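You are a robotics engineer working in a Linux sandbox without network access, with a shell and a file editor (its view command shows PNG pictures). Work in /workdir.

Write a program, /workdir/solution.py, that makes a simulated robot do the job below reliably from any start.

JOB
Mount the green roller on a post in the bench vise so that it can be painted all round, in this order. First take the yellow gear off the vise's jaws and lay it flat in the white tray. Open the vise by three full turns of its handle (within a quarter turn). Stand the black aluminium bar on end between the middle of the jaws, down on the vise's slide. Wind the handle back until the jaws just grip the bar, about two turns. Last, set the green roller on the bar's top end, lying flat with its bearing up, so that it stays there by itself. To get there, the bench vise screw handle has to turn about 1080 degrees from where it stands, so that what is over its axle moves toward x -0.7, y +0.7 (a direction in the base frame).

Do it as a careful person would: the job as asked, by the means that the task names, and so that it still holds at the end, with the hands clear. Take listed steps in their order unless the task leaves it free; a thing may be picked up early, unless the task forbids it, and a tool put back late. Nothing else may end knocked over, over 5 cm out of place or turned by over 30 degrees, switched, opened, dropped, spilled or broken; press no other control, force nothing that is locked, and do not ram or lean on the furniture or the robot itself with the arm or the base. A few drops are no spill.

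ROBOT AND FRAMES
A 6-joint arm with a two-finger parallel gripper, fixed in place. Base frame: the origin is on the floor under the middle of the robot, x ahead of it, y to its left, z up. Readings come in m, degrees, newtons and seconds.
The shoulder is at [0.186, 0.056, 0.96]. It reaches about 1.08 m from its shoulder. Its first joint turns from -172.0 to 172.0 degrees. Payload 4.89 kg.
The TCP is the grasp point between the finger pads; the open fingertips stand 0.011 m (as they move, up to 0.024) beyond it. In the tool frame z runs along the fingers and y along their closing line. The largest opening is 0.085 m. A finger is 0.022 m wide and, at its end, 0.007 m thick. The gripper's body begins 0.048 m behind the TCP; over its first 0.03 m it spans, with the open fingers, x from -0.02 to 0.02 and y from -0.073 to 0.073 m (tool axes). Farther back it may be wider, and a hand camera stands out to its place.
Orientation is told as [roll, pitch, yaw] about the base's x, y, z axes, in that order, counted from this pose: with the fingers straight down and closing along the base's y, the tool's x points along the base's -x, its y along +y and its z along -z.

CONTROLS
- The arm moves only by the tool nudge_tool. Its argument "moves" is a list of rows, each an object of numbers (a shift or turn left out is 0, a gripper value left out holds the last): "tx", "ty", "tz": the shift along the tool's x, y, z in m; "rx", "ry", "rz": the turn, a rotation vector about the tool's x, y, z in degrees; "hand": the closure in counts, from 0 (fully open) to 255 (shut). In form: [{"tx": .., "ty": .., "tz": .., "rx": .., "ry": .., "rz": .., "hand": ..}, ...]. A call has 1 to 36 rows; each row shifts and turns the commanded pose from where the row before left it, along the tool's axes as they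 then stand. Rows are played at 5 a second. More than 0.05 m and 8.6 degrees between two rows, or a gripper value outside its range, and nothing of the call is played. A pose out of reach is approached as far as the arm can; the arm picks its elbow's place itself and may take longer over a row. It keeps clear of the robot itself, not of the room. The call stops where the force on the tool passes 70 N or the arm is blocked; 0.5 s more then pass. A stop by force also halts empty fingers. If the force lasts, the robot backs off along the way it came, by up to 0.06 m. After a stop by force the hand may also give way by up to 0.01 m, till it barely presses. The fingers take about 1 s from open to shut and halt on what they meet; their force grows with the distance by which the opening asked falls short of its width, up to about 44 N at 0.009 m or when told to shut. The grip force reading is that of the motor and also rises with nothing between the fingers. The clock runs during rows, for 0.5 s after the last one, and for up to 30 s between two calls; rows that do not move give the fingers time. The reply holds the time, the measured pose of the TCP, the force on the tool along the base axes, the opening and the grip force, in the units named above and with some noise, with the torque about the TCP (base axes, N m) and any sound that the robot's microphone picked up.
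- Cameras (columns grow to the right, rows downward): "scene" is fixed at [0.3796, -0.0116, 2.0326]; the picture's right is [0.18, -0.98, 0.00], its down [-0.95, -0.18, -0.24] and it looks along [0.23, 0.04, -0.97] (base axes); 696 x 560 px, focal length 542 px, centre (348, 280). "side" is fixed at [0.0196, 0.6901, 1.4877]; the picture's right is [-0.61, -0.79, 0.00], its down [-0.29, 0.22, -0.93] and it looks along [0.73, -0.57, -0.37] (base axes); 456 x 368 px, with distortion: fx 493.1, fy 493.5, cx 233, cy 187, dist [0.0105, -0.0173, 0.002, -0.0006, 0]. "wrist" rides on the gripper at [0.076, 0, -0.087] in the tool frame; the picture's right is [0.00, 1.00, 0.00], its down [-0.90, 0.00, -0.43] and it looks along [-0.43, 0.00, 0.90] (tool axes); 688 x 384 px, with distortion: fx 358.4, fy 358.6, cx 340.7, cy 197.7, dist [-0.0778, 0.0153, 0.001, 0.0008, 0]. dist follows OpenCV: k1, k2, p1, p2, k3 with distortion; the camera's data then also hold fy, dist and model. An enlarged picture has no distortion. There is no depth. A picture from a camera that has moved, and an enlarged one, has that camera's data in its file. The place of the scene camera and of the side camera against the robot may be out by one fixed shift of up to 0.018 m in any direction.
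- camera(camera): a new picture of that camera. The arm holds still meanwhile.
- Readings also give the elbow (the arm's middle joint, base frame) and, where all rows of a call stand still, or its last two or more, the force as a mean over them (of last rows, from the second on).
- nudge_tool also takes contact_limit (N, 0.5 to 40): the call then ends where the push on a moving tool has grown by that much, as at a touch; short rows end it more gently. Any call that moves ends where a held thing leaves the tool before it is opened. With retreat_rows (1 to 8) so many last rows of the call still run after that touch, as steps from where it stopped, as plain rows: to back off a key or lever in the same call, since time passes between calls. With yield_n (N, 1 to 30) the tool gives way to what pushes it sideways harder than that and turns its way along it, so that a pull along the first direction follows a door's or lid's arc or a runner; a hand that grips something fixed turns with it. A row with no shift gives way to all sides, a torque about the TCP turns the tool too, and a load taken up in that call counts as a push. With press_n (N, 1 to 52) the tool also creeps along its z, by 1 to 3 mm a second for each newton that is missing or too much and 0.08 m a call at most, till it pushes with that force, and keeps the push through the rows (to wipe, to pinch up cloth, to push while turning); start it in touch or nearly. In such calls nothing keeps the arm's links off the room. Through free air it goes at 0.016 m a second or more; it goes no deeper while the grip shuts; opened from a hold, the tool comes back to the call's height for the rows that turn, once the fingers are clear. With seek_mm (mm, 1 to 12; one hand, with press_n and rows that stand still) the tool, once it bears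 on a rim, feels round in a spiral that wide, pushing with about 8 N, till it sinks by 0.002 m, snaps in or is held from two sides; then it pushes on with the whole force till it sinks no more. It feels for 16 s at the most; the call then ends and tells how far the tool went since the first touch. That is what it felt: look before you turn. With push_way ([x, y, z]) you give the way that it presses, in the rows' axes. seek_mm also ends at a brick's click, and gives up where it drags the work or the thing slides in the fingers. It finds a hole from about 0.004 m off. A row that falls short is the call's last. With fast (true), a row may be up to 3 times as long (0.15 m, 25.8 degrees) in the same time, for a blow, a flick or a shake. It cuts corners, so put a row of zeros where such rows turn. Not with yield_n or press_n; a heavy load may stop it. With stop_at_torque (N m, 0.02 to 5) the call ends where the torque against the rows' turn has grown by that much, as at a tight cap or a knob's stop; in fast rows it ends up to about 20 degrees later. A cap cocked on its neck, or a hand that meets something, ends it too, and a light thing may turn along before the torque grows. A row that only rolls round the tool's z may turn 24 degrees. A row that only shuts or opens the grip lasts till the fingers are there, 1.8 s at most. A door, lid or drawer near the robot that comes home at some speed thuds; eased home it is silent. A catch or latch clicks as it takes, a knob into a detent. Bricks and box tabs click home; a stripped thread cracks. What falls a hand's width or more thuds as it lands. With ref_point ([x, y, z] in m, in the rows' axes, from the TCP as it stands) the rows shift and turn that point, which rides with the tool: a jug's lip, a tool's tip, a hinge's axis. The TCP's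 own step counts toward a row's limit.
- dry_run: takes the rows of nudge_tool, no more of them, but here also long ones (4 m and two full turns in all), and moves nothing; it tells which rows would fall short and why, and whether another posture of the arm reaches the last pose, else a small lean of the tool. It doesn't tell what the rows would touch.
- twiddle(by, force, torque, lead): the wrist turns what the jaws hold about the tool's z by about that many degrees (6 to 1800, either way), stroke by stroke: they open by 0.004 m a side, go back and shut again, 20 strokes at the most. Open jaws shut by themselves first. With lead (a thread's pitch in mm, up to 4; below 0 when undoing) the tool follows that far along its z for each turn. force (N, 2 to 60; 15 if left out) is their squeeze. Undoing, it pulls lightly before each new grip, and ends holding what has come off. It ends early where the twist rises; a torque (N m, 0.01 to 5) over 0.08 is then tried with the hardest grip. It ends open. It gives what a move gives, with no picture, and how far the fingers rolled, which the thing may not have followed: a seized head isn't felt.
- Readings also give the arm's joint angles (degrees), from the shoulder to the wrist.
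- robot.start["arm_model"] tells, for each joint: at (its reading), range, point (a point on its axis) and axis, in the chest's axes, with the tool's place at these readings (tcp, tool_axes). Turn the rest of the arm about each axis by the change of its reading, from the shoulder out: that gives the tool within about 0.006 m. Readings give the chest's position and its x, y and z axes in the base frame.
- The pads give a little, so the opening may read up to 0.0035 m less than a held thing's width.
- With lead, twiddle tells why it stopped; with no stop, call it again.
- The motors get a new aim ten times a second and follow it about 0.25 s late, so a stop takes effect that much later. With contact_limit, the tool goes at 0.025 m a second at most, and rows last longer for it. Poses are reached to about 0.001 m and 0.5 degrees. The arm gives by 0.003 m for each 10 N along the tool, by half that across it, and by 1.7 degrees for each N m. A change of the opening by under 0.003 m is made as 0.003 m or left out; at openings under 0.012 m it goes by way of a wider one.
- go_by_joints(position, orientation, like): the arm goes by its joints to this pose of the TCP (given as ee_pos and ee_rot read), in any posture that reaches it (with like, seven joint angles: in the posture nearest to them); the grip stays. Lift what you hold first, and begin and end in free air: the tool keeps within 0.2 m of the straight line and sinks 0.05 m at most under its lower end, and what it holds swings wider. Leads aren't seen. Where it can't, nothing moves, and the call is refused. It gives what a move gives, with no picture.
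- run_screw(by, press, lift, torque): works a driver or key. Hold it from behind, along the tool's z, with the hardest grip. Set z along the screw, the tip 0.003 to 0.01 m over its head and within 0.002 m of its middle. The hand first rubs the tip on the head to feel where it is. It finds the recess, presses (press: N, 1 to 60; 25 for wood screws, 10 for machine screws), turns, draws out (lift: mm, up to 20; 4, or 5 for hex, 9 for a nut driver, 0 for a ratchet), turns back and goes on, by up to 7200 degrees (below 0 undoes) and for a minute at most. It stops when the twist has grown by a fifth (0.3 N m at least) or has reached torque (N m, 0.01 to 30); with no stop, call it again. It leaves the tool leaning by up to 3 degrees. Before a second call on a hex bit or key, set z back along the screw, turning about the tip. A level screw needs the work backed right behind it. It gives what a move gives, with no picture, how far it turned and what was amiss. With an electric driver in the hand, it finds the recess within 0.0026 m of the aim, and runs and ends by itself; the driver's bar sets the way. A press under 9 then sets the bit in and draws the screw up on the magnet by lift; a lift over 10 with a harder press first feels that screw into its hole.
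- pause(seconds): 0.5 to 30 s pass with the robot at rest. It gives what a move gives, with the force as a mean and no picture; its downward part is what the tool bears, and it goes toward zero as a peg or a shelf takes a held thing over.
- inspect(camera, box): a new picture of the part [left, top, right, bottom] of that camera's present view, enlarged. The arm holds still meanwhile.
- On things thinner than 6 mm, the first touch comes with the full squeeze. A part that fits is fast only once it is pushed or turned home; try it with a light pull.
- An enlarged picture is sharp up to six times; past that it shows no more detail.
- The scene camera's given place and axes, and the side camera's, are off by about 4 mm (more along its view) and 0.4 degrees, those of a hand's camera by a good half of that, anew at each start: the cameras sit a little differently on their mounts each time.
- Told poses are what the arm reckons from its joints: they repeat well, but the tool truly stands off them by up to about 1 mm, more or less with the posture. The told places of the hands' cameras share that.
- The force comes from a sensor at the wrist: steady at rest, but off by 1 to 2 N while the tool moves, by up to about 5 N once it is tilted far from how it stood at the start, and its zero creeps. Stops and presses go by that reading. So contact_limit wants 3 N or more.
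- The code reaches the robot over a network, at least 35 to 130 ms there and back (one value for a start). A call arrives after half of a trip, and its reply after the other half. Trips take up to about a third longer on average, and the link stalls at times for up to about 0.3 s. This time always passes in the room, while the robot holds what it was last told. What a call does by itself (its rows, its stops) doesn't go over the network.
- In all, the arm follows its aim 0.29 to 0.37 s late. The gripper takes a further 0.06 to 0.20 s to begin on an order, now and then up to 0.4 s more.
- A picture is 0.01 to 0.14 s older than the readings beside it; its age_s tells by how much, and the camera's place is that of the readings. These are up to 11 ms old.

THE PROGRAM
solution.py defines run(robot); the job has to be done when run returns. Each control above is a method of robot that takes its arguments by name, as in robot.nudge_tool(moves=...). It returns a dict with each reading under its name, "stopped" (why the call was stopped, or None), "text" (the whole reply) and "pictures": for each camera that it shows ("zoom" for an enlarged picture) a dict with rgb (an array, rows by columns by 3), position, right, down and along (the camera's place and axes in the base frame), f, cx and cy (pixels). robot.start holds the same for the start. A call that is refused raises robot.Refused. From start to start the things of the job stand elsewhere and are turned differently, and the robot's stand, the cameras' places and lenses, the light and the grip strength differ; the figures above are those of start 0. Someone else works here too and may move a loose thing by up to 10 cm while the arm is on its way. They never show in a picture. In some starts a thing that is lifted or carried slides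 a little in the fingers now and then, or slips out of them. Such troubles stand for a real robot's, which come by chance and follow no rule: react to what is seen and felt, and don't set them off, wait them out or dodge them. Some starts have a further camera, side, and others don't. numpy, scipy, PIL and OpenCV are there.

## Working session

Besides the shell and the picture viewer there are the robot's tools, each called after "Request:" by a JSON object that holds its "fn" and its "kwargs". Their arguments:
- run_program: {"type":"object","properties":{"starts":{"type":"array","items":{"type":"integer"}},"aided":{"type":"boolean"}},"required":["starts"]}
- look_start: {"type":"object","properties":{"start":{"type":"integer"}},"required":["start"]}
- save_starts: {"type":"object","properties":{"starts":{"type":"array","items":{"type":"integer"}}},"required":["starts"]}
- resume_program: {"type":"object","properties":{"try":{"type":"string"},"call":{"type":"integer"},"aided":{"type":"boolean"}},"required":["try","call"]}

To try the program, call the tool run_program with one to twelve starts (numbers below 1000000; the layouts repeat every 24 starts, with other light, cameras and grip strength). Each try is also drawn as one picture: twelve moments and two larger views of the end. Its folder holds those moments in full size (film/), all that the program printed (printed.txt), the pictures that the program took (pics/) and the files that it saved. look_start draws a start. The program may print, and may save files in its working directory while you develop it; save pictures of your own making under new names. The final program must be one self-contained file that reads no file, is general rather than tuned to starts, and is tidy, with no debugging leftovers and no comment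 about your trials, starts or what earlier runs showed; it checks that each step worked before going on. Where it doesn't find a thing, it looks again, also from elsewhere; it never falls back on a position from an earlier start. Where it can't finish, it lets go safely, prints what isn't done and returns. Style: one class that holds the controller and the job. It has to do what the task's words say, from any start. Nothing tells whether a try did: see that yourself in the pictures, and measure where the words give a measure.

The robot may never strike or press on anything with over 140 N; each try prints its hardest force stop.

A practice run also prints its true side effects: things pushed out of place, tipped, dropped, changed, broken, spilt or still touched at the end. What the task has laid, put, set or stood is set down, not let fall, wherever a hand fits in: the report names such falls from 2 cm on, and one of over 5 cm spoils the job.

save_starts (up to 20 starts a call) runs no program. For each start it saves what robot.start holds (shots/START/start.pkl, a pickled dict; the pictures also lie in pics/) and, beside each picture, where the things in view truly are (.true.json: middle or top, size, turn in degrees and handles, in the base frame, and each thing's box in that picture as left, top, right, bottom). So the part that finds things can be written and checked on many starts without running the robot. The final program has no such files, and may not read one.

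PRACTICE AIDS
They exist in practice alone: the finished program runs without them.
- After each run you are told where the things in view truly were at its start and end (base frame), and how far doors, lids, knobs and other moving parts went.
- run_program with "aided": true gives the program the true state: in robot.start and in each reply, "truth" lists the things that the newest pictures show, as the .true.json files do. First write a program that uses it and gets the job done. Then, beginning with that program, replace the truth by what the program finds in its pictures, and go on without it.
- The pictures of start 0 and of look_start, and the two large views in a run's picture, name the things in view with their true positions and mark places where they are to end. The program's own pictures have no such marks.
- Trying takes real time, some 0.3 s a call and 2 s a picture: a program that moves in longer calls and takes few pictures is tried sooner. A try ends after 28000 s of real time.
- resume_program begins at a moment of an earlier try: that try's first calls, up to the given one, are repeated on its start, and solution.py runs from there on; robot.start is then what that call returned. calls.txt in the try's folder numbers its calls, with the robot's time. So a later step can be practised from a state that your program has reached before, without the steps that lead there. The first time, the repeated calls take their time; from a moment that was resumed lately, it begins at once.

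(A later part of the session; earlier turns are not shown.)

```bash
cd /workdir && ls && wc -l src/*.py && cat src/f_job.py
```

```text
build.sh
dev
drop.sh
pics
runs
shots
solution.py
src
src_v015
src_v018
src_v020
src_v029
src_v031
src_v036
src_v038
src_v045_ferry
start0
summ.py
summ2.py
v
   88 src/a_head.py
  284 src/b_geom.py
   90 src/c_motion.py
  244 src/d_plan.py
  361 src/e_see.py
  416 src/f_job.py
 1483 total

    # ------------------------------------------------------------------- finding

    def look_at(self, point, name=None, tilt=25, headings=range(0, 360, 15), distance=0.22, roll=None):
        """Look at the point from a new place, with the fingers near that tilt; at 25 the camera looks straight down."""
        heading, lean, distance = self.grid(headings, (0, -10, 10, -20, 20, -35, 33, -50), (distance, distance + 0.06))
        poses = self.viewpoint(self.attitude(heading, tilt + lean), point, distance)
        joints = self.solve_joints(poses)[0]
        cost = np.abs(lean) / 8 + 10 * distance + self.strain(joints) + np.abs(joints - self.joints).sum(1) / 150
        for vantage in self.vantages:
            cost += np.exp(-np.linalg.norm(poses[:, :3, 3] - vantage, axis=1) / 0.03)
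        if roll is not None:
            cost += np.abs(joints[:, 5] - roll) / 20
        cost += 10 * ~self.in_sight(poses @ self.shift(*self.CAMERA_AT), np.add(point, (0, 0, 0.02)), name)
        if not self.held and self.opening < self.FULL_OPENING - 0.003:
            self.set_hand(self.FULL_OPENING)
        cost[self.room_at(poses, self.opening, self.held) < 0.03] = np.inf
        if np.isfinite(cost.min()):
            self.travel(poses[cost.argmin()])
            self.vantages.append(self.tool[:3, 3])
        elif distance.max() < 0.4:
            return self.look_at(point, name, tilt, headings, distance.max() + 0.06, roll)
        return self.look()

    def survey(self):
        """Find the vise from afar and measure it from near by; then find the loose things."""
        for aside in (0.12, -0.24, 0.12):
            scene = self.look("scene")
            from_afar, quality = self.spot_vise(scene)
            if quality > self.GOOD_FIT["vise"]:
                break
            self.move(self.tool @ self.shift(y=aside), contact_limit=10)
        else:
            raise RuntimeError("the vise is not to be seen")
        self.vise = from_afar
        self.glimpse(scene)
        views = []
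        for roll in np.copysign(1, self.joints[5]) * np.array([110, 0, -110, -55, 55]):
            view = self.look_at((-0.05, 0, 1.0), "gear", 15, distance=0.29, roll=roll)
            pose, quality = self.fit([view], "vise", np.eye(4), (0.005, 0.005, 0, 0, 0, 0.4), self.vise_outline(), 5)
            if quality > self.GOOD_FIT["vise"]:
                self.vise = self.vise @ pose
                views.append(view)
            if len(views) == 3:
                break
        if len(views) < 2 or self.calibrate(views) < 0.2:
            raise RuntimeError("the vise cannot be made out from near by")
        self.mounts["scene"] = np.linalg.inv(scene["pose"]) @ self.vise @ np.linalg.inv(from_afar) @ scene["pose"]
        for name in ("bar", "roller", "tray"):
            if name == "tray" or name not in self.things:
                self.find(name)

    def glimpse(self, scene):
        """Note roughly where the loose things lie; the gear, by which the vise was found, lies on the jaws."""
        self.things["gear"] = self.shift(self.jaw_gap / 2, 0, self.JAW_Z)
        for name in ("tray", "roller", "bar"):
            pose, quality = self.search(name, scene)
            if quality > 0.35:
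                self.things[name] = pose

    def places_to_look(self, name):
        """Where a thing was last, where the scene camera sees it, on the vise, and then all along the bench."""
        if name in self.things:
            yield self.things[name][:3, 3]
        places = [(x, y, self.BENCH_Z) for x, y in ((-0.02, 0.1), (-0.22, 0), (-0.42, 0), (-0.62, 0), (-0.05, -0.04))]
        for place in [(0, 0, self.JAW_Z)] * (name in ("gear", "roller")) + places:
            pose, quality = self.search(name, self.look("scene"))
            if quality > 0.3:
                yield pose[:3, 3]
            yield np.array(place)

    def find(self, name):
        """Measure from near by where a thing lies."""
        for point in self.places_to_look(name):
            for _ in range(2):
                pose, quality = self.search(name, self.look_at(point, name))
                if quality < self.GOOD_FIT[name]:
                    break
                self.things[name] = pose
                if np.linalg.norm(pose[:3, 3] - point) < 0.05:
                    return pose
                point = pose[:3, 3]
        raise RuntimeError(f"the {name} is not to be found")

    def measure_lie(self, name):
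        """Note how a fallen disc lies, which may lean or be upside down, and where it has pushed its neighbours."""
        level = self.things[name]
        views = [self.look_at(level[:3, 3], name, 0, range(side, side + 61, 15)) for side in (0, 120, 240)]
        for other in {"bar", "roller"} - {name}:
            if np.linalg.norm((self.things[other] - level)[:3, 3]) < 0.12:
                del self.things[name]
                pose, quality = self.search(other, views[0])
                self.things[name] = level
                if quality > self.GOOD_FIT[other] and np.linalg.norm((self.things[other] - pose)[:3, 3]) < 0.06:
                    self.things[other] = pose
        rim = self.fit(views, name, level @ self.shift(z=0.005), (0.003, 0.003, 0.005, 10, 10, 0))[0]
        rim = rim @ self.shift(z=self.disc(name)[1])
        middle = self.apply(rim, self.grid(*[np.arange(-0.006, 0.007, 0.0015)] * 2, [self.GEAR_HEIGHT]).T)
        shows_hole = np.nanmedian([np.ptp(self.sample(view, "bar", middle)) for view in views]) > 1
        if name == "gear":
            self.gear_on_hub = not shows_hole
        elif not shows_hole:
            raise RuntimeError("the roller lies upside down")
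        pose = rim @ self.shift(z=-self.disc(name)[1])
        lies_level = pose[2, 2] > np.cos(np.radians(10.5)) and abs(pose[2, 3] - level[2, 3]) < 0.005
        self.things[name] = self.shift(*pose[:2, 3], level[2, 3]) if lies_level else pose

    def has_moved(self, name):
        """Whether a thing no longer shows at its place to the hand's camera, where that stands now."""
        view, noted = self.look(), self.things[name]
        pose, quality = self.refine(name, [view], noted)
        if quality < self.GOOD_FIT[name] and (quality < 0.25 or self.search(name, view)[1] > quality + 0.15):
            return True
        move, spin = self.difference(noted, pose)
        return np.linalg.norm(move) > (0.008 if name == "tray" else 0.005) or np.linalg.norm(spin) > 5

    def has_slid(self):
        """Whether the load has slid or turned between the pads; if so, its new seat is noted."""
        name, grip = self.held
        seen = self.measure_load(self.look())
        move, spin = self.difference(self.tool @ grip, seen)
        move[1] = spin[0] = spin[2] = 0
        if np.linalg.norm(move) < 0.0035 and abs(spin[1]) < (1.5 if name == "bar" else 5):
            return False
        self.held = name, grip @ self.motion(move, spin)
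        return True

    # ------------------------------------------------------------------ handling

    def widest(self, pose, name):
        """The opening, wide if there is room, with which the fingers come down round a thing or leave it."""
        for spare in (0.012, 0.008, 0.005):
            opening = self.grip_opening(name, spare)
            if self.room_along(self.shift(z=np.array([0.002, 0.015, 0.035])) @ pose, opening, skip=(name,)) > 0.002:
                return opening
        return self.grip_opening(name, 0.003)

    def rise(self):
        self.move(self.shift(z=0.04) @ self.tool, step=0.01)

    def plan_transfer(self, name):
        """A grasp, the way for the load, the tool's pose at its end and whether that is the thing's goal; or None."""
        direct = self.plan_bar() if name == "bar" else self.plan_disc(name, *self.spots(name))
        if direct:
            return *direct, True
        if name == "bar":
            return self.plan_bar_shift(self.plan_bar)
        return self.plan_disc(name, *self.free_spots(name)) if name in self.upset else None

    def hover(self, name, grasp):
        self.set_hand(self.widest(grasp, name))
        self.travel(self.shift(z=0.035) @ grasp)

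    def grip(self, name, grasp):
        """Go down round a thing and shut the fingers; whether they hold it. If not, they open and rise again."""
        self.move(grasp, step=0.005, contact_limit=8)
        if np.linalg.norm((self.tool - grasp)[:3, 3]) < 0.004:
            self.set_hand(0)
            if -0.005 < self.opening - self.width(name) < 0.008:
                spin = 0 if name == "bar" else self.yaw(np.linalg.inv(self.things[name]) @ grasp, 1) - 90
                self.held = name, np.linalg.inv(grasp) @ self.things[name] @ self.turn(2, spin)
                self.upset.discard(name)
                return True
            self.set_hand(self.widest(grasp, name))
        self.upset.add(name)
        self.rise()
        return False

    def take(self, name, make_plan):
        """Find a thing and grip it as planned; gives the rest of the plan."""
        last_place = np.full(3, np.inf)
        for _ in range(6):
            place = self.find(name)[:3, 3]
            lay_still, last_place = np.linalg.norm(place - last_place) < 0.003, place
            if name in self.upset and name != "bar":
                self.measure_lie(name)
            plan = make_plan()
            if plan:
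                self.hover(name, plan[0])
                if (lay_still or not self.has_moved(name)) and self.grip(name, plan[0]):
                    return plan[1:]
            elif lay_still:
                raise RuntimeError(f"the arm cannot bring the {name} from where it lies to its place")
        raise RuntimeError(f"the fingers get no hold of the {name}")

    def has_lost_load(self):
        """Whether the load has slipped out; if so, it is noted as lying below the hand, and the hand rises."""
        name, grip = self.held
        if self.opening > self.width(name) - 0.007 and "left the tool" not in (self.reading["stopped"] or ""):
            return False
        self.things[name] = self.shift(*(self.tool @ grip)[:2, 3], self.BENCH_Z)
        self.held = None
        self.upset.add(name)
        self.reading = self.robot.pause(seconds=1.5)
        self.rise()
        return True

    def lower(self, release, tolerance):
        """Lower the load till it rests on something; whether that is near the height that was meant."""
        if self.tool[2, 3] > release[2, 3] + 0.008:
            self.move(self.shift(z=0.006) @ release, step=0.005, contact_limit=5)
            if self.has_lost_load():
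                return False
        height = np.inf
        for _ in range(8):
            touched = self.move(self.shift(z=-0.008) @ release, step=0.0008, contact_limit=3.5)
            if self.has_lost_load() or not touched:
                return False
            before, height = height, self.tool[2, 3] - release[2, 3]
            if height < 0.001 or before - height < 0.0008:
                return abs(height) < tolerance
        return False

    def let_go(self):
        name, grip = self.held
        self.things[name], self.held = self.tool @ grip, None
        self.set_hand(self.widest(self.tool, name))
        self.rise()

    def deliver(self, path, release, to_goal=False):
        """Bring the load along the path and set it down, minding slides; whether it was set down at its goal."""
        name = self.held[0]
        for attempt in range(8):
            stopped = self.move(path[0], step=0.012) or self.play(path[1:])
            if self.has_lost_load():
                return False
            if name == "gear":
                astray = to_goal and attempt == 0 and self.has_moved("tray")
                if astray:
                    self.find("tray")
            else:
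                astray = to_goal and self.has_slid()
            if not stopped and not astray:
                onto_post = to_goal and name == "roller"
                if self.lower(release, 0.005 if onto_post else 0.018) and not (onto_post and self.has_slid()):
                    self.let_go()
                    return to_goal
                if not self.held:
                    return False
                self.move(path[-1], step=0.012)
                if name == "gear":
                    self.find("tray")
            plan = to_goal and attempt < 5 and self.plan_release(*self.goals(name))
            to_goal = bool(plan)
            plan = plan or self.plan_release(*self.parking_places(name))
            if not plan:
                break
            path, release = plan
        raise RuntimeError(f"the {name} cannot be set down")

    def bring(self, name, is_placed):
        """Take a thing to its goal, and again if it slips out on the way or does not stay there."""
        for _ in range(10):
            if self.deliver(*self.take(name, lambda: self.plan_transfer(name))) and is_placed():
                return
        raise RuntimeError(f"the {name} does not stay in its place")

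    def lay_aside(self):
        plan = self.held and self.plan_release(*self.parking_places(self.held[0]))
        if plan:
            self.deliver(*plan)

    def move_tray(self, goal, is_there):
        """Draw or push the tray toward the goal with the bar, which is laid down again after each stroke."""
        def make_plan():
            return self.plan_stroke(goal)

        for _ in range(8):
            self.find("tray")
            if is_there():
                return
            self.find("bar")
            if not make_plan():
                self.deliver(*self.take("bar", lambda: self.plan_bar_shift(make_plan)))
                continue
            path, stroke = self.take("bar", make_plan)
            if not (self.move(path[0], step=0.012) or self.play(path[1:]) or self.move(stroke[0], contact_limit=8)):
                self.play(stroke[1:], contact_limit=8)
                self.things["tray"] = goal
            if not self.has_lost_load():
                self.rise()
                self.lay_aside()
        raise RuntimeError("the tray does not go where the bar leads it")

    def fetch_tray(self):
        """Draw the tray along the bench till the hand reaches into it; the roller first makes way."""
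        home = self.things["tray"]
        for step in np.arange(0.01, 0.3, 0.01):
            self.things["tray"] = self.shift(step) @ home
            if self.plan_transfer("gear"):
                break
        goal = self.things["tray"] = self.shift(step + 0.015) @ home
        spots = self.free_spots("roller")
        self.things["tray"] = home
        for _ in range(3):
            if home[0, 3] < self.find("roller")[0, 3] < goal[0, 3] + 0.15:
                self.deliver(*self.take("roller", lambda: self.plan_disc("roller", *spots)))
        self.move_tray(goal, lambda: self.plan_transfer("gear"))

    # ---------------------------------------------------------------- the handle

    def wind(self, end):
        """Push the handle round to the angle with the shut fingers, which stay at it."""
        sense = np.sign(end - self.handle_angle)
        first, last = self.handle_angle - 25 * sense, end - self.FINGER_LAG * sense
        angles = np.linspace(first, last, int(abs(last - first) / 10) + 2)
        self.set_hand(0)
        self.travel(self.crank_poses(self.style, first, 0.04))
        stopped = (self.move(self.crank_poses(self.style, first), step=0.005, contact_limit=8)
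                   or self.play(self.crank_poses(self.style, angles[1:])))
        if stopped:
            raise RuntimeError(f"the handle cannot be wound ({stopped})")
        self.handle_angle = end

    def leave_handle(self, sense):
        angle = self.handle_angle - (self.FINGER_LAG + 8) * sense
        self.move(self.crank_poses(self.style, angle), self.crank_poses(self.style, angle, 0.04))

    def push_on_handle(self, angle):
        """Close the vise to the angle; gives the force on the fingers as they rest there."""
        self.play(self.crank_poses(self.style, np.full(5, angle + self.FINGER_LAG)))
        self.handle_angle = angle
        return self.vise[:3, :3].T @ self.reading["contact_force"]

    def look_at_gap(self):
        return self.measure_gap(self.look_at((self.jaw_gap / 2, 0, self.JAW_Z)))

    # ------------------------------------------------------------------- the job

    def gear_lies_in_tray(self):
        gear = self.find("gear")
        if self.has_moved("tray"):
            self.find("tray")
        return self.in_tray(gear[None, :3, 3])[0]

    def clear_jaws(self):
        self.find("gear")
        home, in_reach = self.things["tray"], self.plan_transfer("gear")
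        if not in_reach:
            self.fetch_tray()
        self.bring("gear", self.gear_lies_in_tray)
        if not in_reach:
            self.move_tray(home, lambda: np.linalg.norm((self.things["tray"] - home)[:3, 3]) < 0.025)

    def open_vise(self):
        self.style, gap = self.plan_crank(), self.look_at_gap()
        for _ in range(3):
            sense = np.sign(1080 - self.handle_angle)
            self.wind(1080)
            self.leave_handle(sense)
            turned = 360 * (self.look_at_gap() - gap) / self.PITCH
            if abs(turned - 1080) < 150:
                return
            self.handle_angle = turned
        raise RuntimeError("the jaws do not follow the handle")

    def bar_stands(self):
        """Whether the bar is seen to stand on the slide between the middle of the jaws; its place is noted."""
        for tilt in (-5, -25):
            view = self.look_at((self.jaw_gap / 2, 0, self.JAW_Z), "bar", tilt, (82, 90, 98, 262, 270, 278))
            pose, quality = self.measure_post(view)
            if quality > 0.2:
                self.things["bar"], self.post = pose, pose[:3, 3] + (0, 0, self.BAR_LENGTH / 2)
                return True
        return False

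    def stand_bar(self):
        self.bring("bar", self.bar_stands)

    def close_vise(self):
        touch = 360 * (self.BAR_WIDTH - self.first_gap) / self.PITCH
        self.wind(touch + 66)
        idle = np.median([self.push_on_handle(touch + ahead) for ahead in (60, 52, 44, 36, 28)], 0)
        pushes = [0.0, 0.0]
        for ahead in range(20, -101, -6):
            pushes.append((self.push_on_handle(touch + ahead) - idle) @ self.turn(0, touch + ahead)[:3, 1])
            gripped = pushes[-1] > 7 or (ahead < -24 and np.mean(pushes[-3:]) > 2)
            if gripped:
                break
        self.leave_handle(-1)
        if not gripped or not self.bar_stands():
            raise RuntimeError("the jaws do not grip the bar")

    def mount_roller(self):
        self.bring("roller", lambda: np.linalg.norm(self.find("roller")[:3, 3] - self.post) < 0.009)

    def withdraw(self):
        """Set down what is still held, and take the hand away."""
        self.lay_aside()
        if self.held:
            self.move(self.shift(z=-0.3) @ self.tool, step=0.004, contact_limit=5)
            self.let_go()
        self.move(self.tool @ self.shift(z=-0.04), contact_limit=10)

    def run(self):
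        steps = [("find the vise and the things", self.survey),
                 ("lay the gear in the tray", self.clear_jaws),
                 ("open the vise by three turns", self.open_vise),
                 ("stand the bar between the jaws", self.stand_bar),
                 ("wind the jaws onto the bar", self.close_vise),
                 ("set the roller on the bar", self.mount_roller)]
        try:
            while steps:
                steps[0][1]()
                steps.pop(0)
            print("The roller is mounted on the bar.")
        except (RuntimeError, self.robot.Refused) as trouble:
            print(f"Stopped: {trouble}. Not done: {'; '.join(words for words, _ in steps)}.")
        try:
            self.withdraw()
        except (RuntimeError, self.robot.Refused) as trouble:
            print(f"The hand could not withdraw: {trouble}.")


def run(robot):
    ViseJob(robot).run()
```

```bash
cd /workdir && cat src/a_head.py src/d_plan.py
```

```text
"""Mount the green roller on a post in the bench vise.

Poses are 4 x 4 matrices in the vise frame: its origin lies on the floor under the
middle of the fixed jaw's face, x runs along the screw toward the handle, y toward
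the back of the bench and z up.  Lengths are in m and angles in degrees.
"""
import itertools

import cv2
import numpy as np
from scipy.ndimage import map_coordinates
from scipy.optimize import least_squares
from scipy.spatial.transform import Rotation


class ViseJob:
    """The controller and the job."""

    # The arm.
    UPPER_ARM, FOREARM, SIDE_STEP, WRIST, TOOL = 0.425, 0.392, 0.134, 0.100, 0.242
    JOINTS = [0, 1, 3, 4, 5, 6]
    JOINT_LOW = np.array([-160.0, -25.0, 9.0, -60.0, 14.0, -171.0])
    JOINT_HIGH = np.array([160.0, 105.0, 152.0, 265.0, 160.0, 171.0])
    FINGERS_DOWN = np.diag([-1.0, 1.0, -1.0, 1.0])
    FULL_OPENING = 0.085
    CAMERA_AT, CAMERA_AIM = np.array([0.076, 0.0, -0.087]), np.array([-0.431, 0.0, 0.902])

    # The vise and the things.
    BENCH_EDGE, BENCH_Z, SLIDE_Z, AXLE_Z, JAW_Z = -0.0506, 0.885, 0.965, 0.970, 1.042
    PITCH, PLATE = 0.004, 0.0055
    HANDLE_X, FINGER_LAG = 0.071, 12.0
    HANDLE_LENGTH, CRANK_RADIUS = 0.140, 0.090
    BAR_LENGTH, BAR_WIDTH = 0.120, 0.020
    GEAR_RADIUS, GEAR_DISC, GEAR_HEIGHT, HUB_RADIUS, TOOTH_DEPTH = 0.026, 0.008, 0.018, 0.009, 0.004
    ROLLER_RADIUS, ROLLER_HEIGHT, BEARING_TOP = 0.025, 0.016, 0.0225
    BEARING_RINGS = (0.011, 0.0087, 0.006, 0.00365)
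    TRAY_HALF, TRAY_HEIGHT, TRAY_FLOOR = np.array([0.065, 0.055]), 0.040, 0.004
    GOOD_FIT = {"vise": 0.42, "tray": 0.72, "gear": 0.5, "roller": 0.5, "bar": 0.42, "pads": 0.8}

    # What stands fixed round the vise, as (name, lowest corner, highest corner).
    FIXTURES = [
        ("bench", (-1.10, -0.056, 0.0), (0.055, 0.70, BENCH_Z)),
        ("vise", (-0.125, -0.055, BENCH_Z), (0.023, 0.055, 0.925)),
        ("vise", (-0.138, -0.030, 0.920), (-0.018, 0.030, 0.983)),
        ("vise", (-0.080, -0.030, 0.970), (-0.025, 0.030, 1.036)),
        ("vise", (-0.040, -0.030, 1.010), (0.0, 0.030, JAW_Z)),
        ("vise", (-0.0055, -0.045, 1.017), (0.0, 0.045, JAW_Z)),
        ("printer", (-0.396, 0.079, BENCH_Z), (-0.070, 0.55, 0.927)),
        ("printer", (-0.309, 0.074, 0.920), (-0.291, 0.10, 0.938)),
        ("printer", (-0.189, 0.074, 0.920), (-0.171, 0.10, 0.938)),
        ("printer", (-0.352, 0.096, 0.920), (-0.122, 0.38, 0.970)),
        ("printer", (-0.550, 0.230, BENCH_Z), (0.010, 0.45, 1.36)),
        ("overhead", (-0.315, 0.195, 1.05), (-0.240, 0.24, 1.20)),
        ("overhead", (-0.550, 0.150, 1.17), (-0.270, 0.24, 1.33)),
        ("printer", (-1.00, 0.085, BENCH_Z), (-0.541, 0.55, 1.48)),
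        ("overhead", (-0.550, 0.100, 1.33), (-0.470, 0.55, 1.42)),
        ("chair", (-0.75, -0.57, 0.0), (-0.31, -0.42, 0.96)),
        ("chair", (-0.75, -0.50, 0.0), (-0.28, 0.0, 0.58)),
        ("floor", (0.05, -0.15, 0.0), (0.80, 0.70, 0.68)),
        ("wall", (-1.50, -1.50, 0.0), (-1.08, 0.70, 2.5)),
        ("wall", (-1.50, 0.60, 0.0), (1.50, 0.90, 2.5)),
    ]
    # The parts that the screw moves, with x counted from the moving jaw's face.
    SLIDING_PARTS = [
        ("vise", (-0.2175, -0.017, 0.929), (0.020, 0.017, SLIDE_Z)),
        ("vise", (0.0, -0.045, 1.017), (0.0055, 0.045, JAW_Z)),
        ("vise", (0.0, -0.030, 1.005), (0.042, 0.030, JAW_Z)),
        ("vise", (0.016, -0.030, 0.918), (0.058, 0.030, 1.010)),
        ("vise", (0.050, -0.022, 0.948), (0.084, 0.022, 0.992)),
    ]

    def __init__(self, robot):
        self.robot = robot
        self.reading = robot.start
        self.shoulder = np.add(robot.start["chest position"], robot.start["arm_model"]["point"][0])
        self.vise = np.eye(4)       # the vise frame in the base frame
        self.first_gap = 0.016      # between the jaws, before the handle is turned
        self.handle_angle = 0.0     # from hanging down, rising as the vise opens
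        self.style = None           # how the hand stands to push the handle round
        self.things = {}            # name: pose of the middle of its underside (bar: of its middle)
        self.held = None            # (name, its pose in the tool frame)
        self.upset = set()          # the names of things that may no longer lie level
        self.gear_on_hub = False    # whether the gear lies upside down
        self.post = None            # the middle of the bar's top end, once it stands
        self.vantages = []          # where the tool has stood for a look
        self.mounts = {"wrist": np.eye(4), "scene": np.eye(4)}      # corrections of the cameras' told poses
        self.random = np.random.default_rng(0)

    # ------------------------------------------------------------ grips and ways

    def grip_opening(self, name, spare):
        return min(self.width(name) + 2 * spare, self.FULL_OPENING)

    def pinch(self, name, point, heading, tilt, roll=0.0):
        """Tool poses whose pads close round `point` with their lowest corner level with it."""
        tip, lean = self.fingertip(self.width(name)), np.radians(tilt)
        drop = tip * np.cos(lean) + 0.011 * np.abs(np.sin(lean))
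        ahead = (tip - 0.005) * np.sin(lean) - 0.006 * np.clip(np.divide(tilt, 45), -1, 1) * np.cos(lean)
        return (self.shift(*np.moveaxis(point, -1, 0)) @ self.turn(2, heading) @ self.turn(0, roll)
                @ self.shift(-ahead, 0, drop) @ self.attitude(0, tilt))

    def viewpoint(self, pose, point, distance=0.23):
        """Tool poses, turned like `pose`, from which the hand's camera looks at the point."""
        ahead = self.CAMERA_AT + np.multiply.outer(distance, self.CAMERA_AIM)
        return self.shift(*point) @ self.shift(*-pose[..., :3, 3].T) @ pose @ self.shift(*-ahead.T)

    def carry_path(self, start, end, held, spin):
        """A low way for a load between two tool poses, on which it turns by `spin` about the vertical.

        The load goes along a straight line as seen from above, and no higher than it must.
        """
        name, grip = held
        first, last = (start @ grip)[:3, 3], (end @ grip)[:3, 3]
        tip_over = self.difference(start, self.turn(2, -spin) @ end)[1]
        count = int(max(np.linalg.norm(last - first) / 0.02, (abs(spin) + np.linalg.norm(tip_over)) / 6)) + 3
        share = np.linspace(0, 1, count)[:, None]
        poses = np.tile(np.eye(4), (count, 1, 1))
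        poses[:, :3, :3] = start[:3, :3] @ Rotation.from_rotvec(share * tip_over, degrees=True).as_matrix()
        poses = self.turn(2, share[:, 0] * spin) @ poses
        poses[:, :3, 3] = first + share * (last - first) - (poses @ grip)[:, :3, 3]
        beads = np.vstack([self.hand_beads(self.width(name)), self.place(grip, self.thing_beads(name))])
        height = poses[:, 2, 3] + self.rise_needed(self.place(poses, beads), (name, "overhead")) + 0.016
        steps = np.abs(np.arange(count) - np.arange(count)[:, None])
        poses[:, 2, 3] = (height - 0.018 * np.maximum(steps - 1, 0)).max(1)
        return poses

    def way(self, start, end, held):
        """The carry path that turns the short way round if it can, else the long way, or None."""
        spin = self.wrap(self.yaw(end, 1) - self.yaw(start, 1))
        lift, opening = self.shift(z=0.004), self.width(held[0])
        for spin in (spin, spin - np.copysign(360, spin), 0)[:3 if abs(spin) > 60 else 1]:
            path = self.carry_path(start, end, held, spin)
            rise, fall = self.line([path[0], lift @ start], 0.008), self.line([path[-1], lift @ end], 0.008)
            if (self.room_along(path, opening, held) > 0.004 and self.room_along(fall, opening, held) > 0.0003
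                    and self.room_along(rise, opening, held, tuple(self.things)) > 0.0003):
                return path
        return None

    def rate(self, poses, name, spare):
        """The cost of standing at tool poses with the fingers round a thing: infinite if they cannot."""
        opening = self.grip_opening(name, spare)
        room = self.room_at(poses, opening, skip=(name, "bench"))
        fits = room > 0.001
        for lift, needed in ((0.0, 0.0), (0.015, 0.001), (0.035, 0.001)):
            fits[fits] = self.room_at(self.shift(z=lift) @ poses[fits], opening, skip=(name,)) > needed
        cost = 4 * np.exp(-room.clip(0) / 0.004) + self.strain(self.solve_joints(poses)[0])
        return np.where(fits, cost, np.inf)

    def rate_grasps(self, poses, name):
        """The cost of grasps, with that of the look at the thing that goes before."""
        cost = self.rate(poses, name, 0.003)
        fits = np.isfinite(cost)
        views = self.viewpoint(poses[fits], self.things[name][:3, 3])
        fits[fits] = self.room_at(views, self.FULL_OPENING) > 0.010
        steepness = -(poses[:, 2, :3] @ self.CAMERA_AIM)
        return np.where(fits, cost + 3 * (1 - steepness), np.inf)

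    def choose(self, name, costs, grasps, releases):
        """The cheapest grasp and release that have a way between them, as (grasp, way, release); or None."""
        wrist_travel = np.abs(self.solve_joints(grasps)[0] - self.solve_joints(releases)[0])[:, 3:].sum(1)
        for index in np.argsort(costs + wrist_travel / 120)[:min(150, np.isfinite(costs).sum())]:
            grasp, release = grasps[index], releases[index]
            path = self.way(grasp, release, (name, np.linalg.inv(grasp) @ self.things[name]))
            if path is not None:
                return grasp, path, release
        return None

    def plan_disc(self, name, spots, spot_costs):
        """How to take the gear or the roller so that it can be laid flat at one of the spots."""
        lift = np.array([0, 0, self.GEAR_DISC + 0.001 if name == "gear" else 0.002])
        headings = np.arange(0, 360, 7.5)
        options = []
        for tilt in (-46, -41, -35, -28, -20, -10, 0, 10, 20, 28, 35, 41, 46, 51, 56, 61):
            grasps = self.things[name] @ self.pinch(name, lift, headings, tilt)
            releases = self.pinch(name, spots[:, None] + lift, headings, tilt).reshape(-1, 4, 4)
            take = self.rate_grasps(grasps, name)
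            leave = self.rate(releases, name, 0.004) + np.repeat(spot_costs, len(headings))
            i, j = np.array(list(itertools.product(np.argsort(take)[:24:3], np.argsort(leave)[:6]))).T
            options.append((take[i] + leave[j] + abs(tilt) / 60, grasps[i], releases[j]))
        return self.choose(name, *map(np.concatenate, zip(*options)))

    def spots(self, name):
        """Places for the roller on the post or for the gear in the tray, where those near a wall cost more."""
        if name == "roller":
            return self.post[None], np.zeros(1)
        free = self.TRAY_HALF - self.GEAR_RADIUS - 0.012
        shares = np.array(list(itertools.product((-1, -0.5, 0, 0.5, 1), repeat=2)))
        spots = np.c_[shares * free, np.full(len(shares), self.TRAY_FLOOR)]
        return self.apply(self.things["tray"], spots), 1.5 * (shares ** 2).sum(1)

    def free_spots(self, name):
        """The most open places on the bench for the gear or the roller, and their costs."""
        poses, costs = (part[::24] for part in self.parking_places(name))
        best = np.argsort(costs)[:6]
        return poses[best, :3, 3], costs[best]

    def bar_grasps(self, offsets, tilts, heights, rolls=(0,)):
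        """Grasps of the lying bar, the bar's pose for each with x toward its far end, and their costs."""
        bar = self.things["bar"]
        end, facing, offset, tilt, height, roll = np.array(list(itertools.product(
            (0, 180), (0, 180), offsets, tilts, heights, rolls))).T
        lying = self.shift(*bar[:3, 3]) @ self.turn(2, self.yaw(bar) + end)
        points = (lying @ self.shift(-offset, 0, height - self.BAR_WIDTH / 2))[:, :3, 3]
        poses = self.pinch("bar", points, self.yaw(lying) + facing, tilt, roll)
        return poses, lying, self.rate_grasps(poses, "bar") + 200 * height + np.abs(roll) / 8

    def standing_bar(self, heading):
        """The bar's pose on the slide, its x axis down and its z axis toward `heading`."""
        middle = self.shift(self.jaw_gap / 2, 0, self.SLIDE_Z + self.BAR_LENGTH / 2)
        return middle @ self.turn(2, heading) @ self.turn(1, 90)

    def plan_bar(self):
        """How to take the lying bar by one end so that it can be stood between the jaws."""
        grasps, lying, take = self.bar_grasps((0.032, 0.042), np.arange(-50, 61, 10), (0.002, 0.006))
        options = []
        for heading, across in ((90, 0), (270, 0), (0, 2), (180, 2)):
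            releases = self.standing_bar(heading) @ np.linalg.inv(lying) @ grasps
            options.append((take + self.rate(releases, "bar", 0.006) + across, grasps, releases))
        return self.choose("bar", *map(np.concatenate, zip(*options)))

    def plan_bar_shift(self, plan_next):
        """How to draw the bar out to an open part of the bench, from where the next thing can be done with it."""
        bar = self.things["bar"]
        grasps, _, take = self.bar_grasps((0.0, 0.025, 0.048), (-30, -15, 0, 15, 30, 45), (0.003, 0.008, 0.012),
                                          (-34, -27, -20, -13, -7, 0, 7, 13, 20, 27, 34))
        goals = [self.shift(x, y, bar[2, 3]) @ self.turn(2, self.yaw(bar) + spin)
                 for x in (-0.30, -0.34, -0.38) for y in (0.0, -0.015) for spin in (0, -25, 25, -50, 50, -75, 75)]
        effort = [np.linalg.norm(move) / 0.1 + abs(spin[2]) / 40
                  for move, spin in (self.difference(bar, goal) for goal in goals)]
        for index in np.argsort(effort):
            goal = goals[index]
            if self.distance(self.place(goal, self.thing_beads("bar")), ("bar", "bench")) < 0.015:
                continue
            self.things["bar"] = goal
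            useful = plan_next() is not None
            self.things["bar"] = bar
            if not useful:
                continue
            releases = goal @ np.linalg.inv(bar) @ grasps
            costs = take + self.rate(releases, "bar", 0.004)
            for best in np.argsort(costs)[:min(40, np.isfinite(costs).sum())]:
                track = self.shift(z=0.004) @ self.line([grasps[best], releases[best]], 0.008)
                if self.room_along(track, self.BAR_WIDTH, ("bar", np.linalg.inv(grasps[best]) @ bar)) > 0.0005:
                    return grasps[best], track, releases[best]
        return None

    def plan_stroke(self, goal):
        """How to take the bar by one end and draw or push the tray to the goal with the other; or None.

        The bar bears on the tray's nearer wall in line with its middle.  Gives the grasp, the way and the stroke.
        """
        tray = self.things["tray"]
        step = (goal - tray)[:3, 3]
        ahead = step / np.linalg.norm(step)
        wall = tray[:3, 3] + np.sign(ahead[0]) * ahead / np.abs(ahead @ tray[:3, :2] / self.TRAY_HALF).max()
        gap, height, heading, dip, flip = self.grid(np.arange(0.025, 0.045, 0.005), (0.018, 0.026, 0.032),
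                                                    range(0, 360, 5), (35, 40, 45), (0, 180))
        starts = (self.shift(*(wall - np.outer(gap, ahead)).T) @ self.shift(z=height) @ self.turn(2, heading)
                  @ self.turn(1, dip) @ self.shift(-self.BAR_LENGTH / 2) @ self.turn(0, flip))
        slack = self.distance(self.place(starts, self.thing_beads("bar")), ("bar", "bench"))
        grasps, lying, take = self.bar_grasps((0.05,), (-80, -70, -60, 60, 70, 80), (0.002,))
        poses = starts[:, None] @ np.linalg.inv(lying) @ grasps
        joints, reached = self.solve_joints(np.array([poses, self.shift(*step) @ poses]))
        costs = take + self.strain(joints).max(0) + (200 * height + 100 * slack)[:, None]
        costs[~reached.all(0) | (slack[:, None] < 0.002)] = np.inf
        for best in np.argsort(costs, None)[:min(40, np.isfinite(costs).sum())]:
            i, j = np.unravel_index(best, costs.shape)
            held, end = ("bar", np.linalg.inv(grasps[j]) @ self.things["bar"]), self.shift(*step + slack[i] * ahead)
            stroke = self.line([poses[i, j], end @ poses[i, j], self.shift(*step) @ poses[i, j]], 0.005)
            if self.room_along(stroke, self.BAR_WIDTH, held, ("tray",)) > 0.002:
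                path = self.way(grasps[j], poses[i, j], held)
                if path is not None:
                    return grasps[j], path, stroke
        return None

    def goals(self, name):
        """The poses in which a thing is where the job wants it, and their costs."""
        if name == "bar":
            return self.standing_bar(np.array([90, 270, 0, 180])), np.array([0, 0, 2, 2])
        spots, costs = self.spots(name)
        spins = self.turn(2, np.arange(0, 360, 7.5))
        return (self.shift(*spots.T)[:, None] @ spins).reshape(-1, 4, 4), np.repeat(costs, len(spins))

    def parking_places(self, name):
        """Poses on the open bench in which a thing can be laid aside, and their costs."""
        x, y, spin = self.grid(np.arange(-0.25, -0.50, -0.03), (-0.01, 0.01, 0.03), range(0, 360, 15))
        poses = self.shift(x, y, self.BENCH_Z + self.BAR_WIDTH / 2 * (name == "bar")) @ self.turn(2, spin)
        room = self.distance(self.place(poses, self.thing_beads(name)), (name, "bench"))
        free = (room > 0.01) & ~self.in_tray(poses[:, :3, 3])
        return poses, np.where(free, 10 * np.exp(-room.clip(0) / 0.02), np.inf)

    def plan_release(self, goals, costs):
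        """The way that brings the load to the best of the goals, and the tool's pose there; or None."""
        name, grip = self.held
        releases = goals @ np.linalg.inv(grip)
        move, spin = (np.linalg.norm(part, axis=1) for part in self.difference(self.tool, releases))
        costs = costs + self.rate(releases, name, 0.004) + move / 0.1 + spin / 20
        releases = releases[np.argsort(costs)[:min(60, np.isfinite(costs).sum())]]
        for release in releases:
            path = self.way(self.tool, release, self.held)
            if path is not None:
                return path, release
        for release in releases:
            above = self.way(release, release, self.held)
            if above is not None:
                return self.free_path(above[-1]), release
        return None

    def crank_poses(self, style, angles, back=0.0):
        """Tool poses that put the shut fingertips just through the plane in which the handle turns.

        The style is (heading, sway, tilt, roll); the sway keeps the wrist on a narrower round than the fingers.
        """
        heading, sway, tilt, roll = style
        across, down = np.sin(np.radians(angles)), np.cos(np.radians(angles))
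        attitude = self.attitude(180 + heading - sway * across, tilt) @ self.turn(2, roll)
        crossing = self.shift(self.gap_at(angles) + self.HANDLE_X + back, self.CRANK_RADIUS * across,
                              self.AXLE_Z - self.CRANK_RADIUS * down)
        return crossing @ attitude @ self.shift(z=0.013 / np.abs(attitude[..., 0, 2]) - self.fingertip(0))

    def plan_crank(self):
        """The style, near to square on and far from the arm's limits, in which the fingers go round the axle."""
        styles = np.array(list(itertools.product(range(-48, 49, 8), (0, 10, 20), range(52, 109, 8), (0, 90, -90, 180))))
        angles, backs = np.r_[0:361:15, 720:1081:15], np.repeat((0.0, 0.04), 25)
        rings = self.crank_poses(styles.T[..., None], angles, backs)
        joints, reached = self.solve_joints(rings)
        cost = (np.hypot(styles[:, 0], styles[:, 2] - 76) / 20 + styles[:, 1] / 20 + np.abs(styles[:, 3]) / 300
                + self.strain(joints).max(1))
        for index in np.argsort(np.where(reached.all(1), cost, np.inf))[:reached.all(1).sum()]:
            if self.room_along(rings[index], 0.0, skip=("handle",)) > 0.008:
                return styles[index]
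        raise RuntimeError("the hand cannot go round the handle's axle")
```

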